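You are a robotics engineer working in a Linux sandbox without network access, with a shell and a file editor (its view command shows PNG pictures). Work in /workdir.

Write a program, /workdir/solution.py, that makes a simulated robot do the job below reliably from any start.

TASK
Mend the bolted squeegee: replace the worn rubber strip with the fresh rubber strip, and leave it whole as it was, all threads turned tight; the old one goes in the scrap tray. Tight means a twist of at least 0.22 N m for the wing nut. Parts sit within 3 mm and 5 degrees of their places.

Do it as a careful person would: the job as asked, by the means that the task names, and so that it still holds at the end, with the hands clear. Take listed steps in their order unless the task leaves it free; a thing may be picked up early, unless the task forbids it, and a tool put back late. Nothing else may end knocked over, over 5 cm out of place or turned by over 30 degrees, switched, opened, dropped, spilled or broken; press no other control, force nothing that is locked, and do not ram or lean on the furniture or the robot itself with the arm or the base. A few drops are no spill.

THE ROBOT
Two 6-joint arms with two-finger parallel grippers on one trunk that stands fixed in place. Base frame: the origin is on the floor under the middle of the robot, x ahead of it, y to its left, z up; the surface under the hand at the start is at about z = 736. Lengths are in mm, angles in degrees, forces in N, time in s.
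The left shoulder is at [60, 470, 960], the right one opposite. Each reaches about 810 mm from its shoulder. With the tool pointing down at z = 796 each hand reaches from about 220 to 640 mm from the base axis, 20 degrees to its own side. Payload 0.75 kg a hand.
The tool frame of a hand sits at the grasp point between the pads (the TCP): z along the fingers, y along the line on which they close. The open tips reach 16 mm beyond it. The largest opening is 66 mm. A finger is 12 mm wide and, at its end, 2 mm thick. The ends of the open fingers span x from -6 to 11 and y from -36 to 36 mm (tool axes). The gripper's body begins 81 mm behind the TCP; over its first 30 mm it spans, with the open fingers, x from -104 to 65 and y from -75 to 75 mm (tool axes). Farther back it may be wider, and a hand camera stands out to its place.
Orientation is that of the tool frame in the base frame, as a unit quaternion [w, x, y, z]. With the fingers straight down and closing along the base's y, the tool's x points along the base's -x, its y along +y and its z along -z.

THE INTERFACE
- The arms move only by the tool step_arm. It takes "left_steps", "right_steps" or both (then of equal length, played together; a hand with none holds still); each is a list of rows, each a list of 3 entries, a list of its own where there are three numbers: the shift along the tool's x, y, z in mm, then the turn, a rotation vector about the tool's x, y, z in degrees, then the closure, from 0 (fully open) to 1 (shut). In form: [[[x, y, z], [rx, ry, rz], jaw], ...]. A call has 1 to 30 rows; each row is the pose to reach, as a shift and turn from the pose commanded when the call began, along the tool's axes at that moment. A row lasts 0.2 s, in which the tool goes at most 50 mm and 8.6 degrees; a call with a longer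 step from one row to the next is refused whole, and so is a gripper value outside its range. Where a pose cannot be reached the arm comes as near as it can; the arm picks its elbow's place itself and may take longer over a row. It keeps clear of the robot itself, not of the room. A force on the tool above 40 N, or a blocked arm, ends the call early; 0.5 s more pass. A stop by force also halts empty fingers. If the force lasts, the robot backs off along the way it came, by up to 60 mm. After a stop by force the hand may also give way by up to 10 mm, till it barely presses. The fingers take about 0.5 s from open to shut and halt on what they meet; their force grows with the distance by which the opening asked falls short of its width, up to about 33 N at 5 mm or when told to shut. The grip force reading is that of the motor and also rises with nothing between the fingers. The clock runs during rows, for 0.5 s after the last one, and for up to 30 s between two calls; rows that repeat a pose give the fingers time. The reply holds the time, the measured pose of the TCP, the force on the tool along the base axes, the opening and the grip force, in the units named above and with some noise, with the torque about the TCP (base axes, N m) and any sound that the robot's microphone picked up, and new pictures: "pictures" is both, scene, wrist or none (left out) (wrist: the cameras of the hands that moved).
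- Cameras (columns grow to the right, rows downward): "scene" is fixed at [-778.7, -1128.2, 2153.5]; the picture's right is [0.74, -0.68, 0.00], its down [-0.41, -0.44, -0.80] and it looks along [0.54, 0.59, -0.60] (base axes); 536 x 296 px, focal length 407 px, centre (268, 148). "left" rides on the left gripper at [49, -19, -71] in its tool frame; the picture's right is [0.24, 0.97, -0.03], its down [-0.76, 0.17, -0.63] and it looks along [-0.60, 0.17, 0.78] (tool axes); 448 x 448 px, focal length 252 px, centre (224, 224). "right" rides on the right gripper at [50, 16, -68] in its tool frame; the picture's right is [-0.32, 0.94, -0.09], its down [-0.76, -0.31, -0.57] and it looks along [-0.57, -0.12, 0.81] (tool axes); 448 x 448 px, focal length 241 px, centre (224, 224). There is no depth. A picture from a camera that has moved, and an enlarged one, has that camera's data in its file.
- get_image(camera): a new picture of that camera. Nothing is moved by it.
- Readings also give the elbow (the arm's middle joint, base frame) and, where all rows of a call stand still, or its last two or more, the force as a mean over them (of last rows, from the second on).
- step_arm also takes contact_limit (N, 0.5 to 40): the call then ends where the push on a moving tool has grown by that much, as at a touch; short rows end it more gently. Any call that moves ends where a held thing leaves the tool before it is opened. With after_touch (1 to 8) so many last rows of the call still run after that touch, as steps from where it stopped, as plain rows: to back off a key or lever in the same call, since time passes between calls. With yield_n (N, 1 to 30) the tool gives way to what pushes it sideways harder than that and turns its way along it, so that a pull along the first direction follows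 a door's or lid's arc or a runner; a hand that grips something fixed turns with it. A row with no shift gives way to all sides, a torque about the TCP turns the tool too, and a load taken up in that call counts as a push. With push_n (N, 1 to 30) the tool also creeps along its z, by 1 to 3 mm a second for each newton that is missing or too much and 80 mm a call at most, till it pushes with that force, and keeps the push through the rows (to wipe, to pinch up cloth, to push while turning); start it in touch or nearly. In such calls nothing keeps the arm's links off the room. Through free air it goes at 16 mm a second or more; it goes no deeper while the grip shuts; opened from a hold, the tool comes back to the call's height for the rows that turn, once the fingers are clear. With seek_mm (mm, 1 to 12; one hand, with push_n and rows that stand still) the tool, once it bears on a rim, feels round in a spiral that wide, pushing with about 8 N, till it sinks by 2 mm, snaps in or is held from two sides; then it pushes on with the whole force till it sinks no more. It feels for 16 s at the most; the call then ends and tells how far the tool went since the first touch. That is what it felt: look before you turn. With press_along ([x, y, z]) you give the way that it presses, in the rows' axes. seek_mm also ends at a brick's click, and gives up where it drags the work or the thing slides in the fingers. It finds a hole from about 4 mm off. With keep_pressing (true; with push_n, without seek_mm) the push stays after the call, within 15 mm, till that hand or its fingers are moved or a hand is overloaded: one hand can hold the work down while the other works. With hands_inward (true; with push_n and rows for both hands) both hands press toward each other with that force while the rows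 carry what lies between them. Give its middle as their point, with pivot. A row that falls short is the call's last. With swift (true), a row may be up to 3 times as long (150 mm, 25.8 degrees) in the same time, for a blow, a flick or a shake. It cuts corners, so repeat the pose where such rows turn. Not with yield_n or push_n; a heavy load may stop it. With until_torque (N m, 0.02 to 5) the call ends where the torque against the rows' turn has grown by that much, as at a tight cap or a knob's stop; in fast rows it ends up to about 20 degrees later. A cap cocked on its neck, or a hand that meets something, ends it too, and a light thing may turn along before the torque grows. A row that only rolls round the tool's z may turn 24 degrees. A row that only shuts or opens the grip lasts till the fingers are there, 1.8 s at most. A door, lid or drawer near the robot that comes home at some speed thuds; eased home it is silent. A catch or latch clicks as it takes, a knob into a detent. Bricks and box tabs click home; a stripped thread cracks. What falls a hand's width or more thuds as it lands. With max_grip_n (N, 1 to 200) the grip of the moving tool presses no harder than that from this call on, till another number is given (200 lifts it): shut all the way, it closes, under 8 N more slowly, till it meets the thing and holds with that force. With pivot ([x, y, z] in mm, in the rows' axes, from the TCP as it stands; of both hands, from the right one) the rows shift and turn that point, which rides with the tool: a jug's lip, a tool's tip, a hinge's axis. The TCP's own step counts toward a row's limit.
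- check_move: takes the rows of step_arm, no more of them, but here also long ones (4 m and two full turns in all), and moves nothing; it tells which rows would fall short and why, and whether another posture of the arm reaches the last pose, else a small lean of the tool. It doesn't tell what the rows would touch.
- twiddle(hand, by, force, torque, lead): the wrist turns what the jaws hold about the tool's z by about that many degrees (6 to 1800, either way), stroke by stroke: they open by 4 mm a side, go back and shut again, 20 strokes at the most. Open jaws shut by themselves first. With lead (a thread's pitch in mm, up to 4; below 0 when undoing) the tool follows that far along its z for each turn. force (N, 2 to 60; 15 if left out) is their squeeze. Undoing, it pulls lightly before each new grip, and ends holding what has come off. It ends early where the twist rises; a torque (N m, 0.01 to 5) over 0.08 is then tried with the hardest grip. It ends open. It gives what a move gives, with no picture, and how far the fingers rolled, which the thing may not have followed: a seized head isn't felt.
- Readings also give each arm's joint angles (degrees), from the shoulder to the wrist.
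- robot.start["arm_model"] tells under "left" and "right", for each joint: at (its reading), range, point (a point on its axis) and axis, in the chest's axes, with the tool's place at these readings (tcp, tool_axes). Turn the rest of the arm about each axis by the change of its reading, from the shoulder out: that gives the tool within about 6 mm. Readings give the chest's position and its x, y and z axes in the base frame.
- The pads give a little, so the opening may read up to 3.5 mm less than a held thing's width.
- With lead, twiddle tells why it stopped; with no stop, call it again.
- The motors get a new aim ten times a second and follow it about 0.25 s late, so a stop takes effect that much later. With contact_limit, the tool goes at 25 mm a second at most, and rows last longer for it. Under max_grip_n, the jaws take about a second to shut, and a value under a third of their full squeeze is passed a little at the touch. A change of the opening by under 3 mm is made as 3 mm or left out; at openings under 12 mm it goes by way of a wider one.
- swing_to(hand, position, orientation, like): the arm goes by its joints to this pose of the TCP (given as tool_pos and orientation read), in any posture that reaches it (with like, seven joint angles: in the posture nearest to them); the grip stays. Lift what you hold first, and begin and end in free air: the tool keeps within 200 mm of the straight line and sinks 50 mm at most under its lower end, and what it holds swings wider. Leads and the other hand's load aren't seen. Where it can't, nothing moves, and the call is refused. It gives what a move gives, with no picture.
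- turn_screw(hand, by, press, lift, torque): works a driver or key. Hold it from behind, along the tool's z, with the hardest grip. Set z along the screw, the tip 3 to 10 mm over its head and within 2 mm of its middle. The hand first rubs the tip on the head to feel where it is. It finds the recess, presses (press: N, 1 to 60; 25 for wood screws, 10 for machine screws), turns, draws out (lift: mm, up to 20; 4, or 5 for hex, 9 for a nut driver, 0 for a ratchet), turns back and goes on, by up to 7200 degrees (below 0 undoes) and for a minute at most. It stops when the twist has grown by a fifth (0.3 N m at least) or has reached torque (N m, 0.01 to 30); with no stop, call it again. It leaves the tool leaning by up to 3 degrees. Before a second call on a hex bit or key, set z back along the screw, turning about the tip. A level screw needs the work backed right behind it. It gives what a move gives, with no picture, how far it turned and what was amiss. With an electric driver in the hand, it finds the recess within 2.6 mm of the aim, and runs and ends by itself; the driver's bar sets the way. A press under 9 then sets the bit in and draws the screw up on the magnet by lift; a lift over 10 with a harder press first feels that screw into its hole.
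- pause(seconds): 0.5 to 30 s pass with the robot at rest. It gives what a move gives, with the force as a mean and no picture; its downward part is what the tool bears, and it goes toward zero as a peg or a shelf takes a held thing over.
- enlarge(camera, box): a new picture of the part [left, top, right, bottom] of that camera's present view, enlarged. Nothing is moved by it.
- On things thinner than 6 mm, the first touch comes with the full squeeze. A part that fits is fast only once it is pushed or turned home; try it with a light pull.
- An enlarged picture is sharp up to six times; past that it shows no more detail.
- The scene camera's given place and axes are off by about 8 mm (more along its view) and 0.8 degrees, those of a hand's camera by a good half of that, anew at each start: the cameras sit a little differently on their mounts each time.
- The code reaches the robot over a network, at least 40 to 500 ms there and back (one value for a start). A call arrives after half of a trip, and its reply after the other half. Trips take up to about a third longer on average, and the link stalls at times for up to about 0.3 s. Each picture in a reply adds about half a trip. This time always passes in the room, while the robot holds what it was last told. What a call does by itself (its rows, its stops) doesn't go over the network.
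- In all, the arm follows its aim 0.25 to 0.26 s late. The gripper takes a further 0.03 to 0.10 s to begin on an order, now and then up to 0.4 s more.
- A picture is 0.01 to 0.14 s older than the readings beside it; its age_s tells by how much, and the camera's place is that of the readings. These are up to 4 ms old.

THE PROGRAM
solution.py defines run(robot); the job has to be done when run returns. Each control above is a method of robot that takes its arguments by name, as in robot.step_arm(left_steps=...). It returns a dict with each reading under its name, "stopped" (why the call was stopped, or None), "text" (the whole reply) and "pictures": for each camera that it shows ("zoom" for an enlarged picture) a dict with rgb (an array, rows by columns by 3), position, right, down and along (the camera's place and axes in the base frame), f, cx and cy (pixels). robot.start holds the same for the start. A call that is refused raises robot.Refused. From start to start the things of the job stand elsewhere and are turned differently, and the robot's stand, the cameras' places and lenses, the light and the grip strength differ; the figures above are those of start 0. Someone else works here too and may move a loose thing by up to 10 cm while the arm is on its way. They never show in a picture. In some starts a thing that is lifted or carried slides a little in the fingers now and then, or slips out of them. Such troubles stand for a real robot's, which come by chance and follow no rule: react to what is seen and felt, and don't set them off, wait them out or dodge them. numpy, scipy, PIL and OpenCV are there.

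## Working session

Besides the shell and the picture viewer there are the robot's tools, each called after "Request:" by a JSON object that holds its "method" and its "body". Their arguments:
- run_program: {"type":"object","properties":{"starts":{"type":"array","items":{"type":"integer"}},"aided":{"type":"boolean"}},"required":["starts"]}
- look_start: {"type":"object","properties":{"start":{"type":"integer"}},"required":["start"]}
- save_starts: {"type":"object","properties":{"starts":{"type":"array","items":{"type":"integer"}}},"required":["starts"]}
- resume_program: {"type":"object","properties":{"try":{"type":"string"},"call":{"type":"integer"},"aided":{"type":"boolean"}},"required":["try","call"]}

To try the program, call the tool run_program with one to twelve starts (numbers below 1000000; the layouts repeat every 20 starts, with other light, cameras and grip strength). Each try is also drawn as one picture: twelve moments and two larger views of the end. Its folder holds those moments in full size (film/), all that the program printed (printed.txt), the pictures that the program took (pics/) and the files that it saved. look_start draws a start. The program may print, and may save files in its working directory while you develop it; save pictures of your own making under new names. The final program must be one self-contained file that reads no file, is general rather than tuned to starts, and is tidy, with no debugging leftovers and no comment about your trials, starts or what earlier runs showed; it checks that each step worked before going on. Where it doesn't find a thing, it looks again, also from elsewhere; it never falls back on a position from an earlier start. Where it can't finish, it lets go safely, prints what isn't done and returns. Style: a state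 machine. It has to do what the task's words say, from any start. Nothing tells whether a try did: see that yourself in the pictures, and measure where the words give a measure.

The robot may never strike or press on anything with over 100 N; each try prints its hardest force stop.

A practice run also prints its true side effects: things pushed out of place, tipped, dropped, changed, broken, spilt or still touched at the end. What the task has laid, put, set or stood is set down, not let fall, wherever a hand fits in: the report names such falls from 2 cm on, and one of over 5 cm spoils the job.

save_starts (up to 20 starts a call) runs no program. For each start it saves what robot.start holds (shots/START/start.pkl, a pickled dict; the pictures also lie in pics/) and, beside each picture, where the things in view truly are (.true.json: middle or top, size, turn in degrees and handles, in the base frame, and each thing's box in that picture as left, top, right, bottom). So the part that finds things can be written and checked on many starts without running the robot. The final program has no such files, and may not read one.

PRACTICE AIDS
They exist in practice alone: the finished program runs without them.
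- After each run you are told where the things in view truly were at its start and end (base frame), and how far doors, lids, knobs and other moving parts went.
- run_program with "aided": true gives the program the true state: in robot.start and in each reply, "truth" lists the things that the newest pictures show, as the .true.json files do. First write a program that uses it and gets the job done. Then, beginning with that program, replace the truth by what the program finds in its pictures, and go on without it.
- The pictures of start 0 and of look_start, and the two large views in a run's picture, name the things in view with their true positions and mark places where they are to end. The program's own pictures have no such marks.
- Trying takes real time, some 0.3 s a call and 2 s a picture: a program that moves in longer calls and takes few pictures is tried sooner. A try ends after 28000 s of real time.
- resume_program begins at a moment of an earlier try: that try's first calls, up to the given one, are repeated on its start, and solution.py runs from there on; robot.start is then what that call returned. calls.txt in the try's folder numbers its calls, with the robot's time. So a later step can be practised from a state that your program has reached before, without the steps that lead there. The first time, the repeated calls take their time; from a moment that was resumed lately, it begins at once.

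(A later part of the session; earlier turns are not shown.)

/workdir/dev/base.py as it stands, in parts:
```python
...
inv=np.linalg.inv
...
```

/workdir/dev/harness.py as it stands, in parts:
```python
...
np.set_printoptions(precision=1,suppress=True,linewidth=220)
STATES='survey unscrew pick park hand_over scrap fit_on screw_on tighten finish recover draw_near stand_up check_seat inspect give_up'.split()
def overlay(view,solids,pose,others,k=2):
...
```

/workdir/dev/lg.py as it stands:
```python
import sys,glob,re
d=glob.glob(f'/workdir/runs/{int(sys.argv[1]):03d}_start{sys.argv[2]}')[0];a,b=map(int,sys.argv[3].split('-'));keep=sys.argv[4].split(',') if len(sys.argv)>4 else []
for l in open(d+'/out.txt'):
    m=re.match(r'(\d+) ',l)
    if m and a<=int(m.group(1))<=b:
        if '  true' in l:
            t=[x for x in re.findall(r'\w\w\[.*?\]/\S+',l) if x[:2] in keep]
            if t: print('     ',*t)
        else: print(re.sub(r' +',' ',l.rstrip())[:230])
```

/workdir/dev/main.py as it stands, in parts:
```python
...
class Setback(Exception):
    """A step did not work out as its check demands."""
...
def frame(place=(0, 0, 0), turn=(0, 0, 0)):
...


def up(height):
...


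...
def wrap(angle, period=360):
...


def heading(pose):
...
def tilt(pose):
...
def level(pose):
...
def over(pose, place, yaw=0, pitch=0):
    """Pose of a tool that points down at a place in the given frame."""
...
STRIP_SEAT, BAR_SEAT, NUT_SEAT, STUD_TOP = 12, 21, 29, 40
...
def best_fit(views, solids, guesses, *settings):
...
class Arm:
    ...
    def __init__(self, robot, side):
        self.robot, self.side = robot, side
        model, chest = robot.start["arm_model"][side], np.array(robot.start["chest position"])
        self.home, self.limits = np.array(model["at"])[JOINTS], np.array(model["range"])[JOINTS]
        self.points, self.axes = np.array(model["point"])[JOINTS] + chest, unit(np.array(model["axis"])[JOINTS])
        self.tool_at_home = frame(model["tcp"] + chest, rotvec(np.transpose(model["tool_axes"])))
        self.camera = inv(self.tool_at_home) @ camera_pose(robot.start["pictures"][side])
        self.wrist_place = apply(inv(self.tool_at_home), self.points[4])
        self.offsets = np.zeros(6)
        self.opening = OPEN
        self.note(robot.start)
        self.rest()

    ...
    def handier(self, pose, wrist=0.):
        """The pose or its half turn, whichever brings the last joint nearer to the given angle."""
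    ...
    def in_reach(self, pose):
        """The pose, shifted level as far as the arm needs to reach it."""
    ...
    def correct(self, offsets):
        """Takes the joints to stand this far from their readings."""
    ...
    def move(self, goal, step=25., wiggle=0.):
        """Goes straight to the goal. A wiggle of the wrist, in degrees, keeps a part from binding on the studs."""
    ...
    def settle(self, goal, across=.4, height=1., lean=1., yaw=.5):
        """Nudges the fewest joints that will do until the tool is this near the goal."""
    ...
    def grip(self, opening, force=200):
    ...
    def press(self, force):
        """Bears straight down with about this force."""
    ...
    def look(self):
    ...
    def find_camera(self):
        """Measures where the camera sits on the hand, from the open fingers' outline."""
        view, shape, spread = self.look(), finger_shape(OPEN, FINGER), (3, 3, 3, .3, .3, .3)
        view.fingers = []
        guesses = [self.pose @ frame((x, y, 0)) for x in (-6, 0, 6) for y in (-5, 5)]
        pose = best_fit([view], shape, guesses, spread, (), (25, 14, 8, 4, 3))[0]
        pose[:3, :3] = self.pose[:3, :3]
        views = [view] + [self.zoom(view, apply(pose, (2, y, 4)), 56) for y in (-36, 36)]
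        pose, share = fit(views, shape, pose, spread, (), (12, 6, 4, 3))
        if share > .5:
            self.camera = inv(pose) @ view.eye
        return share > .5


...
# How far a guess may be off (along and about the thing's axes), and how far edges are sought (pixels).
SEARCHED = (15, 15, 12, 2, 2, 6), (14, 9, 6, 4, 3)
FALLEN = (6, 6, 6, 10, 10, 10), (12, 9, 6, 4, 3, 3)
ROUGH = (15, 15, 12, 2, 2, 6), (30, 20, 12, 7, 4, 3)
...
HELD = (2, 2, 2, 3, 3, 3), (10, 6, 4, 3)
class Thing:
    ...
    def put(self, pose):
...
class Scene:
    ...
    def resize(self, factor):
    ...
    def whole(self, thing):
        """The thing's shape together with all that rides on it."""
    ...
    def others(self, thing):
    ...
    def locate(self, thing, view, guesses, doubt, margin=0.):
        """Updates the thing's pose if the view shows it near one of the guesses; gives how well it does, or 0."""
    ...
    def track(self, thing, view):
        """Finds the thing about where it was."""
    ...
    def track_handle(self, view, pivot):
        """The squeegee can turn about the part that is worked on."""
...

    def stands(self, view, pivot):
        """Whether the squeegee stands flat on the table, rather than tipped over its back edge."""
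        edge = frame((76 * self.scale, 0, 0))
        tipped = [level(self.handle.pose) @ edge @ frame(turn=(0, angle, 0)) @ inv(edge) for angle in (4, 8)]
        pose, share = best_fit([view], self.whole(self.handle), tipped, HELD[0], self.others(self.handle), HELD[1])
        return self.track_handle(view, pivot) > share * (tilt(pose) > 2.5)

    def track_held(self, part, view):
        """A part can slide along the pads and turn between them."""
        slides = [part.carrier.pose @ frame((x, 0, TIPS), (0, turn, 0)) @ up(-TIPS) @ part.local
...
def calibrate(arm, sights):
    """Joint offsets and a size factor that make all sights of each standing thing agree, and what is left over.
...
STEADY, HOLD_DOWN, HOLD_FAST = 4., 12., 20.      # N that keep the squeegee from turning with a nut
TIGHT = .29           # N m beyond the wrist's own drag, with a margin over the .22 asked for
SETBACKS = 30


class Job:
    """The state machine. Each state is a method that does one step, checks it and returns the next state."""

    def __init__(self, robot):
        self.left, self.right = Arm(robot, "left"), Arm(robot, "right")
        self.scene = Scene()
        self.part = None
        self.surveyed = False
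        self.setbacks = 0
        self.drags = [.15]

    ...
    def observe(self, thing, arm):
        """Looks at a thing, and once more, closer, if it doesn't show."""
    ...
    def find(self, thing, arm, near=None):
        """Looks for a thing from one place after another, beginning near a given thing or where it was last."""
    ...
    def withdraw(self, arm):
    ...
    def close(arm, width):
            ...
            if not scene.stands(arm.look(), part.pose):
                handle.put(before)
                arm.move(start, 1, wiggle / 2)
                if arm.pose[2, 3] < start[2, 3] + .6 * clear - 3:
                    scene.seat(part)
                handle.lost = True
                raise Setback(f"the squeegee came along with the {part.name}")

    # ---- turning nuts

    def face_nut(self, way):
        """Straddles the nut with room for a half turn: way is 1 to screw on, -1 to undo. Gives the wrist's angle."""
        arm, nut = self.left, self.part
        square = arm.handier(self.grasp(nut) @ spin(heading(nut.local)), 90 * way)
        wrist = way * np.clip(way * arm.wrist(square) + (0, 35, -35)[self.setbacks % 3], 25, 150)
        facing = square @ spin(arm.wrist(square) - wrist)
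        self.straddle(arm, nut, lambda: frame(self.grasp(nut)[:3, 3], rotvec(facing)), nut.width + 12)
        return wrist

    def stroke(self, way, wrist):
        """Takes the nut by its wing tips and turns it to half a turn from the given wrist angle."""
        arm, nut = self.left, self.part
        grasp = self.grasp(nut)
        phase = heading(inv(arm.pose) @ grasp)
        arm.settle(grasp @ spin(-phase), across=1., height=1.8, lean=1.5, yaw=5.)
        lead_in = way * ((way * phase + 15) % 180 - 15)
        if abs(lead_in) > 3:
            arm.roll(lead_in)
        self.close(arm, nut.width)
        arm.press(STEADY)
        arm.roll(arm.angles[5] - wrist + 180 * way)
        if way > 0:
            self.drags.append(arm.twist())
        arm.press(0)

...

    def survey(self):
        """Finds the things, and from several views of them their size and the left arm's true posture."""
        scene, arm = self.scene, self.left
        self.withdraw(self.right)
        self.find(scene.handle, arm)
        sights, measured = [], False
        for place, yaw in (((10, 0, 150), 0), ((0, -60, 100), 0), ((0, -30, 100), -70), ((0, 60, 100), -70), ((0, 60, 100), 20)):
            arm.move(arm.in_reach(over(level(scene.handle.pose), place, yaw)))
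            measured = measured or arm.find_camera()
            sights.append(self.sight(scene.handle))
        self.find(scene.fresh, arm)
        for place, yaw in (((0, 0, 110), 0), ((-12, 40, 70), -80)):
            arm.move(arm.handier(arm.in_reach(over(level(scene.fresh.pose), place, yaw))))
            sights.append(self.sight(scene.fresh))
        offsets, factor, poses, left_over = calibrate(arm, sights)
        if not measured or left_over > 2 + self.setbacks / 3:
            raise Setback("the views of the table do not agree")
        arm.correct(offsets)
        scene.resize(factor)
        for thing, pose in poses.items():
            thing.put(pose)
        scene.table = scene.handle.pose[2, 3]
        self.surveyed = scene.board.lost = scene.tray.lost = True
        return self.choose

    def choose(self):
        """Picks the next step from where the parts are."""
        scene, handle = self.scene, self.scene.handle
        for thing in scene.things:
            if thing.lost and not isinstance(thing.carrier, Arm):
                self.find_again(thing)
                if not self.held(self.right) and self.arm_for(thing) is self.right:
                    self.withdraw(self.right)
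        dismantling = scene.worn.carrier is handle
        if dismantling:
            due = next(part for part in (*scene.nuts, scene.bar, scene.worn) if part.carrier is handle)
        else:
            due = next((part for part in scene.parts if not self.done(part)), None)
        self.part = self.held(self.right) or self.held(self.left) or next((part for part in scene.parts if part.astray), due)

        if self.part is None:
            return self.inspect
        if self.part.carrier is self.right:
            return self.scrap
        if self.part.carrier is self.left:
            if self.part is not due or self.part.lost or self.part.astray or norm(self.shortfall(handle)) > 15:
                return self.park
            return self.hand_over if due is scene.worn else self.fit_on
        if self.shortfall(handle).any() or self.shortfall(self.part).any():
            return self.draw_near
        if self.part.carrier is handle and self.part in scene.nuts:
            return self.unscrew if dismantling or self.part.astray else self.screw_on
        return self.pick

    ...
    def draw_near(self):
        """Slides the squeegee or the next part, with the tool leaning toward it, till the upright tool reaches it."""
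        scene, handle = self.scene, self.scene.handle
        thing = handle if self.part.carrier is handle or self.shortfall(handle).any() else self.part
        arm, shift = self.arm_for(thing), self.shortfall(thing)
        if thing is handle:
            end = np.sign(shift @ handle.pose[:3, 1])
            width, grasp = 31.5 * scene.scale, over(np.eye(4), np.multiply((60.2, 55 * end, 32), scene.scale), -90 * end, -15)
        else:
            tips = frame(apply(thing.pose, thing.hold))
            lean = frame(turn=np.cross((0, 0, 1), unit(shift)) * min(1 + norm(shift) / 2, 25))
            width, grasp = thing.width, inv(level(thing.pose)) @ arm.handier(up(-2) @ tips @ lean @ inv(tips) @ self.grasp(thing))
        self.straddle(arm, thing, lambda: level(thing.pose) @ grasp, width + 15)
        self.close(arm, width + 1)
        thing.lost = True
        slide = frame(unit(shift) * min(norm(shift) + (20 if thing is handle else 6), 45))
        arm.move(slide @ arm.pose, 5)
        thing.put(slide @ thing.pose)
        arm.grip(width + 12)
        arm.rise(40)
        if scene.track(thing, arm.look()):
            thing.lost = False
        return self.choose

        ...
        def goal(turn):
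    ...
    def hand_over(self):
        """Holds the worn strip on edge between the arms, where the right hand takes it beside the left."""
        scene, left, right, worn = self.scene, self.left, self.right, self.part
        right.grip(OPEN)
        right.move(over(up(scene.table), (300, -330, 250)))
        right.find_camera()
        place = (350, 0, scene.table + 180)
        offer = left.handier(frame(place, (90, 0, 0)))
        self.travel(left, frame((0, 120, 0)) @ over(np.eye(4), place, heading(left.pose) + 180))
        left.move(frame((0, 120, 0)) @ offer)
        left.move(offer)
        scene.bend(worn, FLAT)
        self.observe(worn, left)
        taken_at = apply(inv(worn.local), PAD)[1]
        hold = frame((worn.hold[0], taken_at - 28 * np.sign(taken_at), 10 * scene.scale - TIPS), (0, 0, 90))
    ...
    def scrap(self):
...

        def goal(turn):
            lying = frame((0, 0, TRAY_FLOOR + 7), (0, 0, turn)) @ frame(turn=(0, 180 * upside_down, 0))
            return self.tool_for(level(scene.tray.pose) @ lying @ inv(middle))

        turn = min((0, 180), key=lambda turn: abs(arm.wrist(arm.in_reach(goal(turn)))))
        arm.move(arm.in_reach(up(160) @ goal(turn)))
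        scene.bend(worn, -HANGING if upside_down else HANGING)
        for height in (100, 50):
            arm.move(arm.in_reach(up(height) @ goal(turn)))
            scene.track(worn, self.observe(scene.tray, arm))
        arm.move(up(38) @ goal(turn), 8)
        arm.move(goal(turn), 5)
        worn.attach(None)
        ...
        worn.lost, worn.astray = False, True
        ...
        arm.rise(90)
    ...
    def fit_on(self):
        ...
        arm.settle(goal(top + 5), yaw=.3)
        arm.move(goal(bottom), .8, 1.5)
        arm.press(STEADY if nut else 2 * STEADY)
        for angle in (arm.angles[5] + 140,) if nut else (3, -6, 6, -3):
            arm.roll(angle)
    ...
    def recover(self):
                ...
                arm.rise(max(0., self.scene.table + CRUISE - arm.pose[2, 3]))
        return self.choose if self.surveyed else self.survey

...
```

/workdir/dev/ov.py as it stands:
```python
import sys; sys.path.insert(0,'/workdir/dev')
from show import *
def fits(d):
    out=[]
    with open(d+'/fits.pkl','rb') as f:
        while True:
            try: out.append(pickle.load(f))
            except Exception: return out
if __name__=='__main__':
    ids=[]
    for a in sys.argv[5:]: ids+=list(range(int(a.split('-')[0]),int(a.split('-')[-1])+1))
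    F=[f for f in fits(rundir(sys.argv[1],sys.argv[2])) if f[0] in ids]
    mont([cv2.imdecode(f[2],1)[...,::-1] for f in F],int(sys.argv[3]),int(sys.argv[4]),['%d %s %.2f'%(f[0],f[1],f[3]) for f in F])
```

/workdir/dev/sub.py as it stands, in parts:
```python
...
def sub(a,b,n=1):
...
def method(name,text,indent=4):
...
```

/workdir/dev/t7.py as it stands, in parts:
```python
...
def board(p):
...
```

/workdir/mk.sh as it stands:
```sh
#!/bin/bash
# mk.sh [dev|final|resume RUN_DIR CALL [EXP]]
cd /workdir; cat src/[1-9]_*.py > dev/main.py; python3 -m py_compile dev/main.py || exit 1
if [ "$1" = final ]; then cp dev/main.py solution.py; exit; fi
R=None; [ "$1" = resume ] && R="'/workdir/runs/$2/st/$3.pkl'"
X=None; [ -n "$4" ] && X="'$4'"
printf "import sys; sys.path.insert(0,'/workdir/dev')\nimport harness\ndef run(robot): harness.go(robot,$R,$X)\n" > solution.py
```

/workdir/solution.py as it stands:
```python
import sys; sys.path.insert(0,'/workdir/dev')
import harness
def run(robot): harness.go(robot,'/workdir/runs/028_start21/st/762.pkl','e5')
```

View /workdir/pics/m.png

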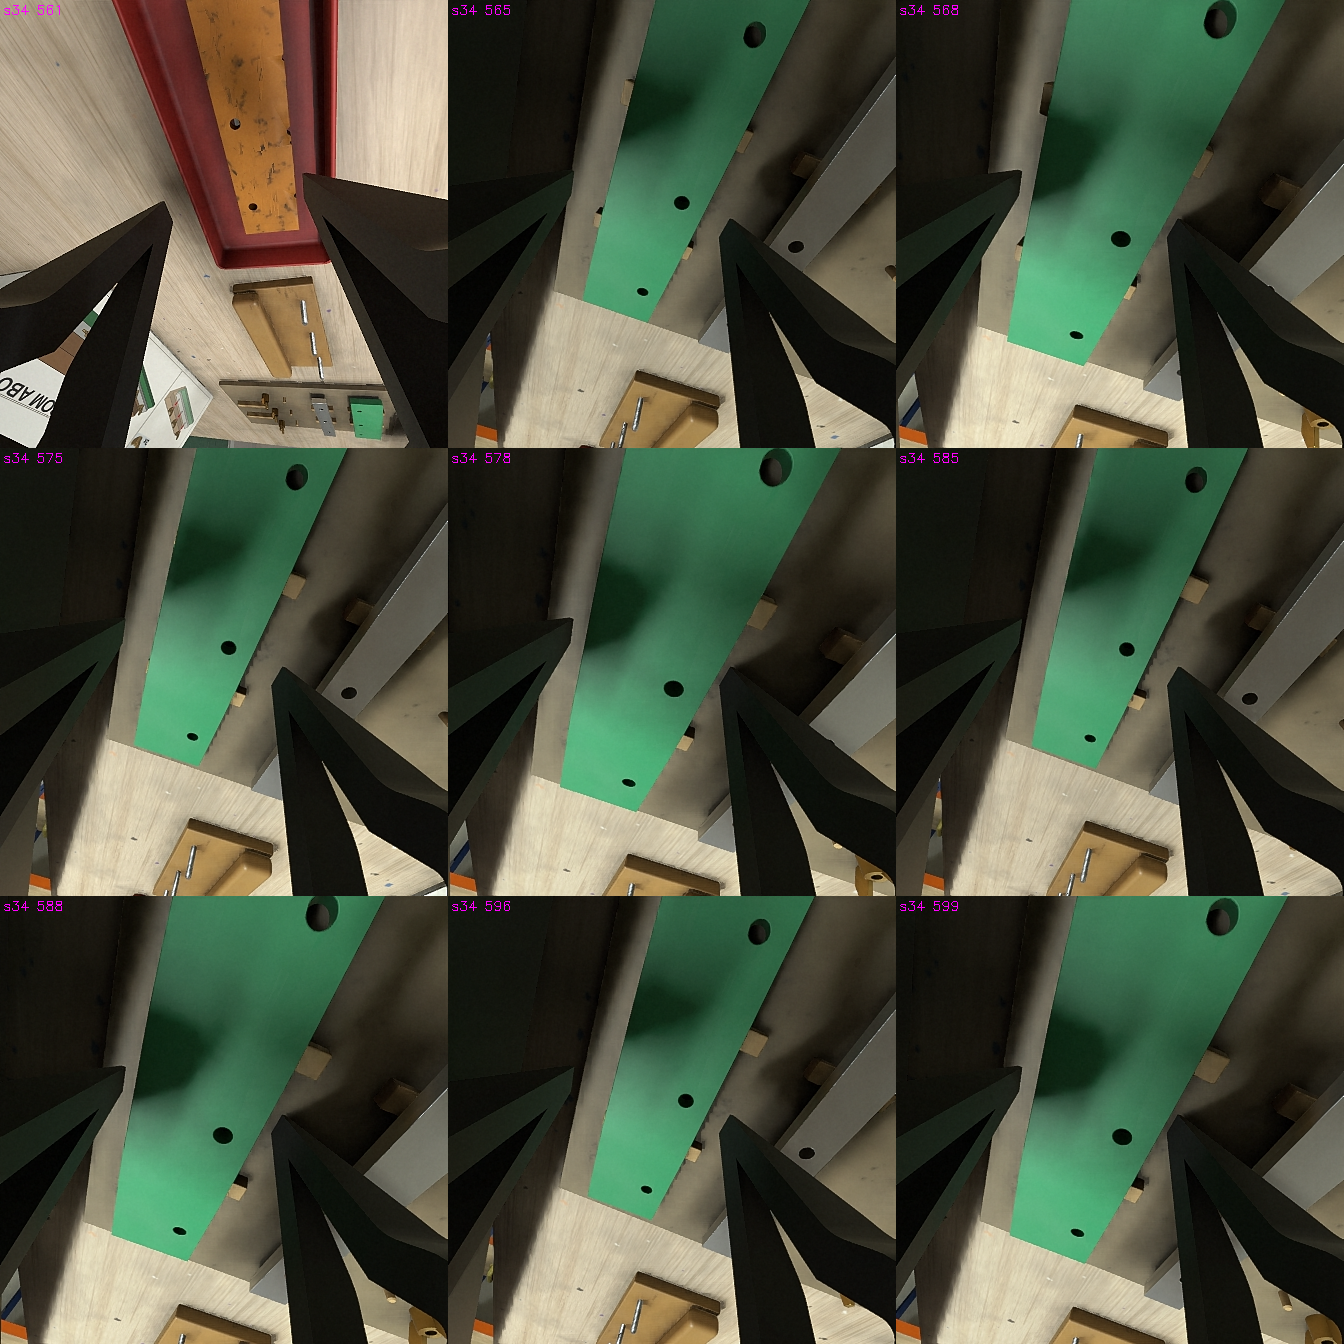

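```bash
cd /workdir && cat > dev/p1.py <<'E'
from sub import *
sub("SEARCHED = (15, 15, 12, 2, 2, 6), (14, 9, 6, 4, 3)","SEARCHED = (25, 25, 30, 4, 4, 6), (14, 9, 6, 4, 3)")
method('stands','''
    def stands(self, view, pivot):
        """Whether the squeegee stands flat on the table, rather than tipped over its back edge."""
        before, edge = level(self.handle.pose), frame((76 * self.scale, 0, 0))
        tipped = [before @ edge @ frame(turn=(0, angle, 0)) @ inv(edge) for angle in (4, 8)]
        pose, share = best_fit([view], self.whole(self.handle), tipped, HELD[0], self.others(self.handle), HELD[1])
        flat = self.track_handle(view, pivot) > (max(share - .1, 0) if tilt(pose) > 2.5 else 0)
        return flat and abs(self.handle.pose[2, 3] - before[2, 3]) < 2.7
''')
method('sight','''
    def sights(self, arm, thing, stations):
        """Finds a thing, and looks at it from stations over it, each given as a place and a yaw."""
        self.find(thing, arm)
        for place, yaw in stations:
            ahead = frame(thing.pose[:3, 3], (0, 0, wrap(heading(thing.pose), 180)))
            arm.move(arm.in_reach(over(ahead, place, yaw)))
            if not arm.camera_found:
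                arm.find_camera()
            view = arm.look()
            if not self.scene.locate(thing, view, [thing.pose], ROUGH):
                raise Setback(f"the {thing.name} is not where it was")
            yield thing, arm.angles, inv(view.eye) @ thing.pose

    def true_up(self, arm, sights):
        """Corrects the arm's posture by the sights, and gives the size of the things in them, as a factor."""
        offsets, factor, poses, left_over = calibrate(arm, sights)
        if not arm.camera_found or left_over > 2 + self.setbacks / 3:
            raise Setback(f"the views of the {arm.side} camera do not agree")
        arm.correct(offsets)
        for thing, pose in poses.items():
            thing.put(pose)
        return factor
''')
method('survey','''
    def survey(self):
        """Finds the squeegee and the fresh strip, and from several views their size and the left arm's true posture."""
        scene, arm = self.scene, self.left
        self.withdraw(self.right)
        sights = [*self.sights(arm, scene.handle, HANDLE_STATIONS), *self.sights(arm, scene.fresh, STRIP_STATIONS)]
        scene.resize(self.true_up(arm, sights))
        scene.table = scene.handle.pose[2, 3]
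        self.find(scene.board, arm, scene.fresh)
        self.withdraw(arm)
        self.resume = self.survey_tray
        return self.resume

    def survey_tray(self):
        """Finds the scrap tray, and from several views of it the right arm's true posture."""
        self.true_up(self.right, list(self.sights(self.right, self.scene.tray, TRAY_STATIONS)))
        self.withdraw(self.right)
        self.resume = self.choose
        return self.resume
''')
sub("        self.surveyed = False\n","        self.resume = self.survey\n")
sub("return self.choose if self.surveyed else self.survey","return self.resume")
sub("SETBACKS = 30\n","""SETBACKS = 30

HANDLE_STATIONS = ((10, 0, 150), 0), ((0, -60, 100), 0), ((0, -30, 100), -70), ((0, 60, 100), -70), ((0, 60, 100), 20)
STRIP_STATIONS = ((0, 0, 110), 0), ((-12, 40, 70), -80)
TRAY_STATIONS = ((-40, 0, 170), 0), ((-40, 0, 100), 0), ((0, 60, 120), -80), ((0, -60, 120), 80), ((0, -30, 90), 90)
""")
sub("""            self.camera = inv(pose) @ view.eye
        return share > .5
""","""            self.camera, self.camera_found = inv(pose) @ view.eye, True
""")
sub("        self.wrist_place = apply","        self.camera_found = False\n        self.wrist_place = apply")
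sub("""        right.move(over(up(scene.table), (300, -330, 250)))
        right.find_camera()
""","""        right.move(over(up(scene.table), (300, -330, 250)))
""")
sub("""        for height in (100, 50):
            arm.move(arm.in_reach(up(height) @ goal(turn)))
            scene.track(worn, self.observe(scene.tray, arm))
        arm.move(up(38) @ goal(turn), 8)
""","""        aside = level(scene.tray.pose)[:3, 0] * 70
        arm.move(arm.in_reach(frame(aside * np.sign(aside[0] * (420 - arm.pose[0, 3])) + (0, 0, 90)) @ goal(turn)))
        scene.track(worn, self.observe(scene.tray, arm))
        arm.move(up(60) @ goal(turn))
        arm.move(up(38) @ goal(turn), 8)
""")
sub("arm.handier(up(-2) @ tips @ lean","arm.handier(up(-3) @ tips @ lean")
sub("        self.close(arm, width + 1)\n","        arm.grip(0 if thing is handle else width + 3)\n")
sub('''    # ---- turning nuts
''','''    def lower(self, goal, top, bottom):
        """Lowers the held part in short steps for as long as it follows. goal(height) is the tool's pose."""
        arm = self.left
        for height in np.linspace(top, bottom, int((top - bottom) / 3) + 2):
            arm.move(goal(height), .8, 1.5)
            if arm.pose[2, 3] > goal(height)[2, 3] + 3:
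                return
            if height > STUD_TOP * self.scene.scale:
                arm.settle(goal(height), across=.5, height=2.5, yaw=.4)

    # ---- turning nuts
''')
sub("""        arm.move(goal(bottom), .8, 1.5)
        arm.press(STEADY if nut else 2 * STEADY)
        for angle in (arm.angles[5] + 140,) if nut else (3, -6, 6, -3):""","""        self.lower(goal, top + 2, bottom)
        arm.press(STEADY)
        for angle in (arm.angles[5] + 140,) if nut else (2, -4, 4, -2):""")
sub("""        grasp = self.grasp(nut)
        phase = heading""","""        homeward = (self.anchor - nut.pose[:3, 3]) * (1, 1, 0)
        grasp = frame(homeward / max(8, norm(homeward))) @ self.grasp(nut)
        phase = heading""")
sub('''        """Takes the nut by its wing tips and turns it to half a turn from the given wrist angle."""''','''        """Takes the nut by its wing tips and turns it to half a turn from the given wrist angle.

        The squeegee creeps toward the axis of each stroke, so that is set a little toward where it stood.
        """''')
sub("""nut.width + 12)
        return wrist""","""nut.width + 12)
        self.anchor = nut.pose[:3, 3]
        return wrist""")
sub("        self.part = None\n        self.resume","        self.part = self.anchor = None\n        self.resume")
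E
cd dev && python3 p1.py && cd .. && sed -i "s/STATES='survey /STATES='survey survey_tray /" dev/harness.py && ./mk.sh dev && rm -rf runs/020* runs/021* runs/022* runs/023* runs/025* runs/026* runs/027* runs/029*; sed -n '/^class Job/,/def observe/p' dev/main.py
```

```text
class Job:
    """The state machine. Each state is a method that does one step, checks it and returns the next state."""

    def __init__(self, robot):
        self.left, self.right = Arm(robot, "left"), Arm(robot, "right")
        self.scene = Scene()
        self.part = self.anchor = None
        self.resume = self.survey
        self.setbacks = 0
        self.drags = [.15]

    # ---- looking

    def observe(self, thing, arm):
```

```bash
cd /workdir && cat > dev/p1.py <<'E'
from sub import *
sub("""        self.find(scene.board, arm, scene.fresh)
        self.withdraw(arm)
        self.resume = self.survey_tray
        return self.resume
""","""        scene.board.lost = True
        return self.choose
""")
sub("""        self.resume = self.choose
        return self.resume
""","""        return self.choose
""")
sub("        self.resume = self.survey\n","")
sub("return self.resume","return self.choose")
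sub("""        scene, handle = self.scene, self.scene.handle
        for thing in scene.things:""","""        scene, handle = self.scene, self.scene.handle
        for arm, survey in ((self.left, self.survey), (self.right, self.survey_tray)):
            if not arm.offsets.any():
                return survey
        for thing in scene.things:""")
E
cd dev && python3 p1.py && cd .. && ./mk.sh dev; echo 5 > dev/limit
```

```text
(no output)
```

Request:
{"method": "run_program", "body": {"starts": [34,36,39,21,22,23,24,25,27,29], "aided": true}}

```text
start 34: the program ran to its end; ended at 896 s after 656 calls; force stops 0; side effects: none; picture: runs/030_start34/film.png
truly, at the start (base frame, mm): bolted squeegee middle [352.0, 179.0, 751.0], turned -82.0 degrees; fresh rubber strip middle [237.0, 462.0, 753.0], turned -84.0 degrees; clamp bar middle [324.0, 175.0, 755.0], turned -82.0 degrees; wing nut middle [315.0, 240.0, 771.0], turned -87.0 degrees; wing nut middle [324.0, 175.0, 769.0], turned 62.0 degrees; wing nut middle [334.0, 110.0, 769.0], turned -82.0 degrees; worn rubber strip middle [313.0, 174.0, 747.0], turned -82.0 degrees; scrap top [352.0, -89.0, 736.0], turned -89.0 degrees; scrap tray middle [352.0, -89.0, 746.0], turned -89.0 degrees; squeegee parts board middle [335.0, 472.0, 741.0], turned -84.0 degrees; leaflet middle [643.0, 261.0, 865.0], turned -84.0 degrees
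truly, at the end (base frame, mm): bolted squeegee middle [352.0, 180.0, 751.0], turned -81.0 degrees; fresh rubber strip middle [237.0, 462.0, 753.0], turned -84.0 degrees; clamp bar middle [306.0, 469.0, 753.0], turned -84.0 degrees; worn rubber strip middle [421.0, -81.0, 755.0], turned 0.0 degrees; scrap top [352.0, -89.0, 736.0], turned -89.0 degrees; squeegee parts board middle [335.0, 472.0, 741.0], turned -84.0 degrees; leaflet middle [643.0, 261.0, 865.0], turned -84.0 degrees; scrap tray middle [352.0, -89.0, 746.0], turned -89.0 degrees
37 survey: fresh strip is not where it was; 77 survey_tray: views of the right camera do not agr; 94 survey_tray: views of the right camera do not agr; 637 scrap: scrap tray is not where it was; 646 scrap: scrap tray is not where it was; 650 scrap: scrap tray is not where it was; Not done: the wing nut is not fast in its place.

start 36: the program ran to its end; ended at 1824 s after 1315 calls; force stops 0; side effects: none; picture: runs/030_start36/film.png
truly, at the start (base frame, mm): bolted squeegee middle [346.0, 265.0, 767.0], turned -66.0 degrees; fresh rubber strip middle [322.0, 541.0, 770.0], turned -85.0 degrees; clamp bar middle [317.0, 252.0, 773.0], turned -65.0 degrees; wing nut middle [286.0, 320.0, 788.0], turned -66.0 degrees; wing nut middle [317.0, 252.0, 789.0], turned -109.0 degrees; wing nut middle [348.0, 183.0, 789.0], turned 130.0 degrees; worn rubber strip middle [305.0, 246.0, 764.0], turned -65.0 degrees; scrap top [445.0, -63.0, 750.0], turned -68.0 degrees; scrap tray middle [445.0, -63.0, 760.0], turned -68.0 degrees; squeegee parts board middle [434.0, 551.0, 757.0], turned -85.0 degrees
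truly, at the end (base frame, mm): bolted squeegee middle [336.0, 273.0, 767.0], turned -99.0 degrees; fresh rubber strip middle [291.0, 281.0, 764.0], turned -99.0 degrees; clamp bar middle [304.0, 278.0, 773.0], turned -99.0 degrees; wing nut middle [316.0, 353.0, 788.0], turned 99.0 degrees; wing nut middle [304.0, 279.0, 788.0], turned 118.0 degrees; wing nut middle [292.0, 204.0, 788.0], turned -159.0 degrees; worn rubber strip middle [440.0, -57.0, 755.0], turned 112.0 degrees; scrap top [445.0, -63.0, 750.0], turned -68.0 degrees; squeegee parts board middle [434.0, 551.0, 757.0], turned -85.0 degrees
Done: the fresh strip is clamped, the wing nuts are tight an

start 39: the program ran to its end; ended at 1594 s after 1297 calls; force stops 0; side effects: none; picture: runs/030_start39/film.png
truly, at the start (base frame, mm): bolted squeegee middle [400.0, 274.0, 762.0], turned -117.0 degrees; fresh rubber strip middle [345.0, 548.0, 764.0], turned -99.0 degrees; clamp bar middle [371.0, 288.0, 767.0], turned -117.0 degrees; wing nut middle [405.0, 355.0, 784.0], turned 30.0 degrees; wing nut middle [371.0, 288.0, 783.0], turned -117.0 degrees; wing nut middle [338.0, 222.0, 783.0], turned -117.0 degrees; worn rubber strip middle [360.0, 294.0, 758.0], turned -117.0 degrees; scrap top [463.0, -79.0, 745.0], turned -108.0 degrees; scrap tray middle [463.0, -79.0, 755.0], turned -108.0 degrees; squeegee parts board middle [456.0, 531.0, 751.0], turned -99.0 degrees
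truly, at the end (base frame, mm): bolted squeegee middle [355.0, 302.0, 762.0], turned -129.0 degrees; fresh rubber strip middle [320.0, 330.0, 758.0], turned -129.0 degrees; clamp bar middle [331.0, 322.0, 767.0], turned -130.0 degrees; wing nut middle [377.0, 380.0, 783.0], turned 98.0 degrees; wing nut middle [330.0, 322.0, 783.0], turned -43.0 degrees; wing nut middle [283.0, 264.0, 783.0], turned -45.0 degrees; worn rubber strip middle [464.0, -80.0, 749.0], turned 71.0 degrees; scrap top [463.0, -77.0, 745.0], turned -108.0 degrees; squeegee parts board middle [457.0, 534.0, 751.0], turned -99.0 degrees
46 survey_tray: views of the right camera do not agr; 66 survey_tray: views of the right camera do not agr; 934 pick: wing nut is not where it was; Done: the fresh strip is clamped, the wing nuts are tight an

start 21: the program ran to its end; ended at 1148 s after 717 calls; force stops 0; side effects: none; picture: runs/030_start21/film.png
truly, at the start (base frame, mm): bolted squeegee middle [430.0, 34.0, 751.0], turned -126.0 degrees; fresh rubber strip middle [395.0, 336.0, 753.0], turned -94.0 degrees; clamp bar middle [405.0, 53.0, 756.0], turned -126.0 degrees; wing nut middle [448.0, 112.0, 772.0], turned 67.0 degrees; wing nut middle [405.0, 53.0, 772.0], turned -126.0 degrees; wing nut middle [361.0, -7.0, 772.0], turned -7.0 degrees; worn rubber strip middle [394.0, 60.0, 747.0], turned -126.0 degrees; scrap top [469.0, -267.0, 734.0], turned -84.0 degrees; squeegee parts board middle [505.0, 328.0, 741.0], turned -94.0 degrees; scrap tray middle [469.0, -267.0, 745.0], turned -84.0 degrees
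truly, at the end (base frame, mm): bolted squeegee middle [424.0, 32.0, 751.0], turned -125.0 degrees; fresh rubber strip middle [395.0, 336.0, 753.0], turned -94.0 degrees; clamp bar middle [474.0, 330.0, 754.0], turned -94.0 degrees; wing nut middle [582.0, 407.0, 753.0], turned -94.0 degrees; wing nut middle [577.0, 323.0, 753.0], turned -94.0 degrees; worn rubber strip middle [336.0, 7.0, 754.0], turned 13.0 degrees; scrap top [469.0, -267.0, 734.0], turned -84.0 degrees; scrap tray middle [469.0, -267.0, 745.0], turned -84.0 degrees; squeegee parts board middle [505.0, 328.0, 741.0], turned -94.0 degrees
42 survey_tray: views of the right camera do not agr; 61 survey_tray: views of the right camera do not agr; 682 hand_over: right hand does not see the worn str; 696 hand_over: right hand does not see the worn str; 710 hand_over: right hand does not see the worn str; 712 park: left hand cannot reach its goal; Not done: the wing nut is not fast in its place.

start 22: the program ran to its end; ended at 170 s after 112 calls; force stops 0; side effects: none; picture: runs/030_start22/film.png
truly, at the start (base frame, mm): bolted squeegee middle [437.0, 70.0, 758.0], turned -97.0 degrees; fresh rubber strip middle [394.0, 345.0, 760.0], turned -94.0 degrees; clamp bar middle [406.0, 74.0, 763.0], turned -97.0 degrees; wing nut middle [416.0, 144.0, 778.0], turned 90.0 degrees; wing nut middle [407.0, 74.0, 778.0], turned 153.0 degrees; wing nut middle [398.0, 4.0, 778.0], turned 94.0 degrees; worn rubber strip middle [394.0, 76.0, 754.0], turned -97.0 degrees; scrap top [429.0, -253.0, 741.0], turned -100.0 degrees; squeegee parts board middle [500.0, 338.0, 747.0], turned -94.0 degrees; scrap tray middle [429.0, -253.0, 752.0], turned -100.0 degrees
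truly, at the end (base frame, mm): bolted squeegee middle [437.0, 70.0, 758.0], turned -97.0 degrees; fresh rubber strip middle [394.0, 345.0, 760.0], turned -94.0 degrees; clamp bar middle [406.0, 74.0, 763.0], turned -97.0 degrees; wing nut middle [416.0, 144.0, 778.0], turned 90.0 degrees; wing nut middle [407.0, 74.0, 778.0], turned 153.0 degrees; wing nut middle [398.0, 4.0, 778.0], turned 94.0 degrees; worn rubber strip middle [394.0, 76.0, 754.0], turned -97.0 degrees; scrap top [429.0, -253.0, 741.0], turned -100.0 degrees; scrap tray middle [429.0, -253.0, 752.0], turned -100.0 degrees; squeegee parts board middle [500.0, 338.0, 747.0], turned -94.0 degrees
40 survey_tray: views of the right camera do not agr; 57 survey_tray: views of the right camera do not agr; 74 survey_tray: views of the right camera do not agr; 91 survey_tray: views of the right camera do not agr; 108 survey_tray: views of the right camera do not agr; Not done: the wing nut is not fast in its place.

start 23: the program ran to its end; ended at 206 s after 130 calls; force stops 0; side effects: none; picture: runs/030_start23/film.png
truly, at the start (base frame, mm): bolted squeegee middle [376.0, 126.0, 754.0], turned -67.0 degrees; fresh rubber strip middle [364.0, 425.0, 756.0], turned -88.0 degrees; clamp bar middle [350.0, 115.0, 759.0], turned -67.0 degrees; wing nut middle [324.0, 175.0, 772.0], turned -67.0 degrees; wing nut middle [350.0, 115.0, 773.0], turned 48.0 degrees; wing nut middle [376.0, 54.0, 772.0], turned -67.0 degrees; worn rubber strip middle [339.0, 110.0, 751.0], turned -67.0 degrees; scrap top [445.0, -141.0, 739.0], turned -99.0 degrees; scrap tray middle [445.0, -141.0, 750.0], turned -99.0 degrees; squeegee parts board middle [463.0, 430.0, 745.0], turned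 -88.0 degrees
truly, at the end (base frame, mm): bolted squeegee middle [376.0, 126.0, 754.0], turned -67.0 degrees; fresh rubber strip middle [364.0, 425.0, 756.0], turned -88.0 degrees; clamp bar middle [350.0, 115.0, 759.0], turned -67.0 degrees; wing nut middle [324.0, 175.0, 772.0], turned -67.0 degrees; wing nut middle [350.0, 115.0, 773.0], turned 48.0 degrees; wing nut middle [376.0, 54.0, 772.0], turned -67.0 degrees; worn rubber strip middle [339.0, 110.0, 751.0], turned -67.0 degrees; scrap top [445.0, -141.0, 739.0], turned -99.0 degrees; squeegee parts board middle [463.0, 430.0, 745.0], turned -88.0 degrees; scrap tray middle [445.0, -141.0, 750.0], turned -99.0 degrees
49 survey_tray: views of the right camera do not agr; 69 survey_tray: views of the right camera do not agr; 87 survey_tray: views of the right camera do not agr; 107 survey_tray: views of the right camera do not agr; 125 survey_tray: views of the right camera do not agr; Not done: the wing nut is not fast in its place.

start 24: the program ran to its end; ended at 1858 s after 1220 calls; force stops 0; side effects: none; picture: runs/030_start24/film.png
truly, at the start (base frame, mm): bolted squeegee middle [380.0, 146.0, 760.0], turned -84.0 degrees; fresh rubber strip middle [417.0, 387.0, 762.0], turned -93.0 degrees; clamp bar middle [352.0, 143.0, 764.0], turned -84.0 degrees; wing nut middle [345.0, 209.0, 778.0], turned -84.0 degrees; wing nut middle [352.0, 143.0, 778.0], turned 74.0 degrees; wing nut middle [359.0, 77.0, 778.0], turned -84.0 degrees; worn rubber strip middle [341.0, 142.0, 756.0], turned -84.0 degrees; scrap top [459.0, -194.0, 744.0], turned -106.0 degrees; squeegee parts board middle [516.0, 381.0, 750.0], turned -93.0 degrees; scrap tray middle [459.0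, -194.0, 755.0], turned -106.0 degrees; leaflet middle [781.0, 123.0, 873.0], turned -93.0 degrees
truly, at the end (base frame, mm): bolted squeegee middle [302.0, 166.0, 759.0], turned 124.0 degrees; fresh rubber strip middle [335.0, 188.0, 756.0], turned 124.0 degrees; clamp bar middle [326.0, 182.0, 764.0], turned 124.0 degrees; wing nut middle [326.0, 182.0, 778.0], turned -106.0 degrees; wing nut middle [313.0, 241.0, 768.0], turned 109.0 degrees; worn rubber strip middle [457.0, -195.0, 749.0], turned 75.0 degrees; scrap top [456.0, -193.0, 744.0], turned -105.0 degrees; squeegee parts board middle [516.0, 381.0, 750.0], turned -93.0 degrees; scrap tray middle [456.0, -193.0, 755.0], turned -105.0 degrees
23 survey: fresh strip is not where it was; 767 pick: wing nut is not where it was; 974 fit_on: wing nut does not go onto the studs; 1126 screw_on: wing nut is not where it was; 1214 fit_on: wing nut is not where it was; Not done: the wing nut is not fast in its place.

start 25: the program ran to its end; ended at 1508 s after 1141 calls; force stops 0; side effects: none; picture: runs/030_start25/film.png
truly, at the start (base frame, mm): bolted squeegee middle [380.0, 206.0, 770.0], turned -73.0 degrees; fresh rubber strip middle [293.0, 453.0, 772.0], turned -85.0 degrees; clamp bar middle [352.0, 198.0, 775.0], turned -73.0 degrees; wing nut middle [332.0, 264.0, 789.0], turned -73.0 degrees; wing nut middle [352.0, 198.0, 790.0], turned 51.0 degrees; wing nut middle [372.0, 132.0, 790.0], turned -31.0 degrees; worn rubber strip middle [341.0, 194.0, 766.0], turned -73.0 degrees; scrap top [415.0, -68.0, 754.0], turned -83.0 degrees; scrap tray middle [415.0, -68.0, 764.0], turned -83.0 degrees; squeegee parts board middle [396.0, 462.0, 760.0], turned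 -85.0 degrees; leaflet middle [708.0, 237.0, 883.0], turned -87.0 degrees
truly, at the end (base frame, mm): bolted squeegee middle [366.0, 85.0, 770.0], turned -114.0 degrees; fresh rubber strip middle [329.0, 101.0, 766.0], turned -114.0 degrees; clamp bar middle [339.0, 96.0, 775.0], turned -113.0 degrees; wing nut middle [367.0, 160.0, 789.0], turned 80.0 degrees; worn rubber strip middle [443.0, -69.0, 758.0], turned -91.0 degrees; scrap top [443.0, -66.0, 754.0], turned -93.0 degrees; squeegee parts board middle [396.0, 462.0, 760.0], turned -85.0 degrees
271 unscrew: wing nut does not come up its stud; 668 unscrew: wing nut does not come up its stud; 770 hand_over: worn strip is not where it was; 854 fit_on: squeegee is not where it was; 1136 screw_on: wing nut is not where it was; Not done: the wing nut is not fast in its place.

start 27: the program ran to its end; ended at 190 s after 127 calls; force stops 0; side effects: none; picture: runs/030_start27/film.png
truly, at the start (base frame, mm): bolted squeegee middle [350.0, 106.0, 766.0], turned -101.0 degrees; fresh rubber strip middle [365.0, 429.0, 768.0], turned -92.0 degrees; clamp bar middle [319.0, 112.0, 772.0], turned -101.0 degrees; wing nut middle [332.0, 184.0, 787.0], turned -101.0 degrees; wing nut middle [319.0, 112.0, 788.0], turned 38.0 degrees; wing nut middle [306.0, 40.0, 787.0], turned -101.0 degrees; worn rubber strip middle [307.0, 114.0, 763.0], turned -101.0 degrees; scrap top [507.0, -186.0, 749.0], turned -90.0 degrees; squeegee parts board middle [474.0, 426.0, 756.0], turned -92.0 degrees; scrap tray middle [507.0, -186.0, 760.0], turned -90.0 degrees; leaflet middle [743.0, 168.0, 878.0], turned -91.0 degrees
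truly, at the end (base frame, mm): bolted squeegee middle [350.0, 106.0, 766.0], turned -101.0 degrees; fresh rubber strip middle [365.0, 429.0, 768.0], turned -92.0 degrees; clamp bar middle [319.0, 112.0, 772.0], turned -101.0 degrees; wing nut middle [332.0, 184.0, 787.0], turned -101.0 degrees; wing nut middle [319.0, 112.0, 788.0], turned 38.0 degrees; wing nut middle [306.0, 40.0, 787.0], turned -101.0 degrees; worn rubber strip middle [307.0, 114.0, 763.0], turned -101.0 degrees; scrap top [507.0, -186.0, 749.0], turned -90.0 degrees; squeegee parts board middle [474.0, 426.0, 756.0], turned -92.0 degrees; scrap tray middle [507.0, -186.0, 760.0], turned -90.0 degrees
50 survey_tray: views of the right camera do not agr; 68 survey_tray: views of the right camera do not agr; 86 survey_tray: views of the right camera do not agr; 104 survey_tray: views of the right camera do not agr; 122 survey_tray: views of the right camera do not agr; Not done: the wing nut is not fast in its place.

start 29: the program ran to its end; ended at 186 s after 121 calls; force stops 0; side effects: none; picture: runs/030_start29/film.png
truly, at the start (base frame, mm): bolted squeegee middle [362.0, 126.0, 760.0], turned -86.0 degrees; fresh rubber strip middle [278.0, 435.0, 762.0], turned -84.0 degrees; clamp bar middle [333.0, 124.0, 765.0], turned -86.0 degrees; wing nut middle [328.0, 193.0, 779.0], turned -86.0 degrees; wing nut middle [333.0, 124.0, 782.0], turned -27.0 degrees; wing nut middle [337.0, 55.0, 781.0], turned -28.0 degrees; worn rubber strip middle [321.0, 123.0, 757.0], turned -86.0 degrees; scrap top [464.0, -153.0, 744.0], turned -80.0 degrees; squeegee parts board middle [381.0, 446.0, 750.0], turned -84.0 degrees; leaflet middle [691.0, 219.0, 873.0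], turned -85.0 degrees; scrap tray middle [464.0, -153.0, 754.0], turned -80.0 degrees
truly, at the end (base frame, mm): bolted squeegee middle [362.0, 126.0, 760.0], turned -86.0 degrees; fresh rubber strip middle [278.0, 435.0, 762.0], turned -84.0 degrees; clamp bar middle [333.0, 124.0, 765.0], turned -86.0 degrees; wing nut middle [328.0, 193.0, 779.0], turned -86.0 degrees; wing nut middle [333.0, 124.0, 782.0], turned -27.0 degrees; wing nut middle [337.0, 55.0, 781.0], turned -28.0 degrees; worn rubber strip middle [321.0, 123.0, 757.0], turned -86.0 degrees; scrap top [464.0, -153.0, 744.0], turned -80.0 degrees; squeegee parts board middle [381.0, 446.0, 750.0], turned -84.0 degrees; scrap tray middle [464.0, -153.0, 754.0], turned -80.0 degrees
44 survey_tray: views of the right camera do not agr; 62 survey_tray: views of the right camera do not agr; 80 survey_tray: views of the right camera do not agr; 98 survey_tray: views of the right camera do not agr; 116 survey_tray: views of the right camera do not agr; Not done: the wing nut is not fast in its place.
```

```bash
cd /workdir && for s in 34 36 39 21 22 23 24 25 27 29; do echo $s $(grep 'CAL\|camera [NTF]' runs/030_start$s/out.txt | head -5 | sed 's/ \+/ /g' | tr '\n' '|'); done; python3 dev/lg.py 30 22 24-42 | cut -c1-150;  python3 dev/mm.py 3 448 30:22:25-40o
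```

```text
34 17 camera None [ 54.7 -11.6 -66.2]|CAL [ 0. 0.2 -0.2 -0.1 0.1 -4.8] 0.938 left over 0.73|67 camera None [ 48.6 12. -66.5]|CAL [-0. -0. -0.5 -1.5 -1.2 -1.1] 1.03 left over 2.35|CAL [ 0. 0.9 -0.3 -1.5 -2.3 -1.6] 1.027 left over 2.69|
36 9 camera None [ 53.4 -12.2 -64.5]|CAL [-0. 0. -0.1 4.8 -2.5 -0.3] 1.073 left over 0.78|52 camera None [ 54.4 8.5 -70.6]|CAL [-0. 0.4 -0.1 0.4 -1.9 2.6] 1.018 left over 1.28|
39 9 camera None [ 57.4 -12.9 -77.3]|CAL [ 0. 0. 0. -4.2 -1. -1.2] 1.069 left over 0.92|36 camera None [ 49.5 6.8 -58.3]|CAL [ 0. 0.6 0.4 -0.1 -0.7 1.3] 0.992 left over 2.33|CAL [ 0. 0.4 0.6 -0.1 -0.6 1.4] 0.99 left over 2.62|
21 9 camera None [ 62.2 -15.6 -69.8]|CAL [-0. 0.3 0.2 -0.8 -0.5 0.3] 1.051 left over 0.82|32 camera None [ 55. 14.6 -75.8]|CAL [ 0. -0. -2.7 2. 1.1 -4.9] 0.967 left over 3.34|CAL [-0. -3. -0.5 1.7 0.9 -3.4] 0.976 left over 2.63|
22 9 camera None [ 53.3 -17.7 -67.5]|CAL [-0. -0.1 -0.2 1. -1. -1.3] 1.012 left over 0.65|30 camera None [ 48.2 18.8 -67.8]|CAL [ 0. -2.6 0.3 -1.8 2.1 4.9] 1.042 left over 4.44|CAL [ 0. -2.2 -0.1 -2.5 1.3 3.4] 1.042 left over 4.12|
23 17 camera None [ 45.3 -15.9 -70.6]|CAL [-0. -0.2 -0.1 0.4 0.7 -1.5] 0.94 left over 0.9|39 camera None [ 54.1 21.5 -71.8]|CAL [ 0. -2.5 -0.8 -0.8 3.1 -3.8] 0.963 left over 5.82|CAL [ 0. -4.3 -2.6 -2.3 5.3 -3.8] 0.952 left over 5.62|
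24 9 camera None [ 56.3 -14. -66.4]|CAL [ 0. -0.1 0.3 2.6 0.6 4. ] 0.946 left over 0.9|52 camera None [ 48.4 11.5 -64.3]|CAL [ 0. -0.5 0.1 -0.3 2.4 -3.4] 0.975 left over 1.22|
25 9 camera None [ 58. -13.3 -71.9]|CAL [ 0. -0. -0.2 0.4 0.2 3.4] 0.986 left over 0.59|34 camera None [ 47.3 11.6 -65.3]|CAL [ 0. -0.1 0.8 3.4 0.3 -1.3] 0.979 left over 1.49|
27 17 camera None [ 44.3 -13.1 -59.2]|CAL [ 0. 0.3 0.1 -0.8 1.3 2.8] 1.045 left over 0.51|40 camera None [ 45.4 14.8 -72.2]|CAL [ 0. -1. 0.3 0.6 0. 3.5] 0.971 left over 5.39|CAL [-0. -0.4 -0.1 0.5 -0.2 3.2] 0.972 left over 4.24|
29 9 camera None [ 43.4 -7.8 -63.8]|CAL [-0. -0. 0.2 -0.3 0.8 -2.3] 0.986 left over 0.66|34 camera None [ 48.9 13.1 -66.4]|CAL [-0. -0.3 -0.7 0.5 -1.6 1.2] 0.971 left over 6.77|CAL [ 0. -1. -1.8 -0.2 -0.5 1. ] 0.97 left over 6.95|
24 SEE fresh strip 0.96 [405.1 348.1 756.2] h -3.9 d [ 1.2 -0.3 -0.3 -0.2 -0.2 -0.2]
24 === STATE survey_tray None
25 r move [ 400. -180. 976.9] err [ 0.1 1.4 1.6 0.3 0.1 -0.2] q5 36
26 SEE scrap tray 0.62 [ 424.1 -266.8 717.3] h 169.8 d [ 4.3 -0.1 -19.6 0.8 0.2 -0.2]
26 SEE scrap tray 0.62 [ 424. -266.8 717.3] h 169.8 d [-0. -0. -0. 0.1 0.2 0. ]
27 r move [ 384.7 -259.8 887.3] err [ 0.6 0.3 -1.9 0.1 -0.1 0.3] q5 43
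30 camera None [ 48.2 18.8 -67.8]
31 SEE scrap tray 0.77 [ 428.9 -246. 731.5] h 169.3 d [ 4.9 20.8 14.2 0.2 0.5 -0.6]
32 r move [ 389.6 -238.6 831.5] err [ 1.1 0.1 0. 0. -0. -0.3] q5 46
33 SEE scrap tray 0.84 [ 429.8 -248.3 733.1] h 169.2 d [ 0.9 -2.3 1.6 -0.2 0.3 -0. ]
34 r move [ 441. -189.4 853.1] err [ 0.4 1. 1. 0. 0. -0.3] q5 127
35 SEE scrap tray 0.83 [ 426.5 -248.5 731.1] h 169.4 d [-3.3 -0.2 -2. -0.9 0.1 0.2]
37 r move [ 415.5 -307.5 851.1] err [ 0.2 -1.2 0.4 0. -0.2 0.2] q5 -45
38 SEE scrap tray 0.80 [ 426. -255.8 738.3] h 170.2 d [-0.5 -7.3 7.3 2.8 -0.1 0.8]
39 r move [ 420.9 -285.4 828.3] err [ 1.9 0.6 0.7 0.1 -0.1 0.2] q5 -53
40 SEE scrap tray 0.81 [ 427.3 -258.2 735.2] h 169.0 d [ 1.3 -2.4 -3.1 -2.1 0.3 -1.2]
40 !!! SETBACK survey_tray the views of the right camera do not agree
40 === STATE recover None
41 r grip 66 65.9
42 r move [ 300. -422.8 986.9] err [-0.9 -1. 0.2 0.2 -0.1 -0.1] q5 11
```

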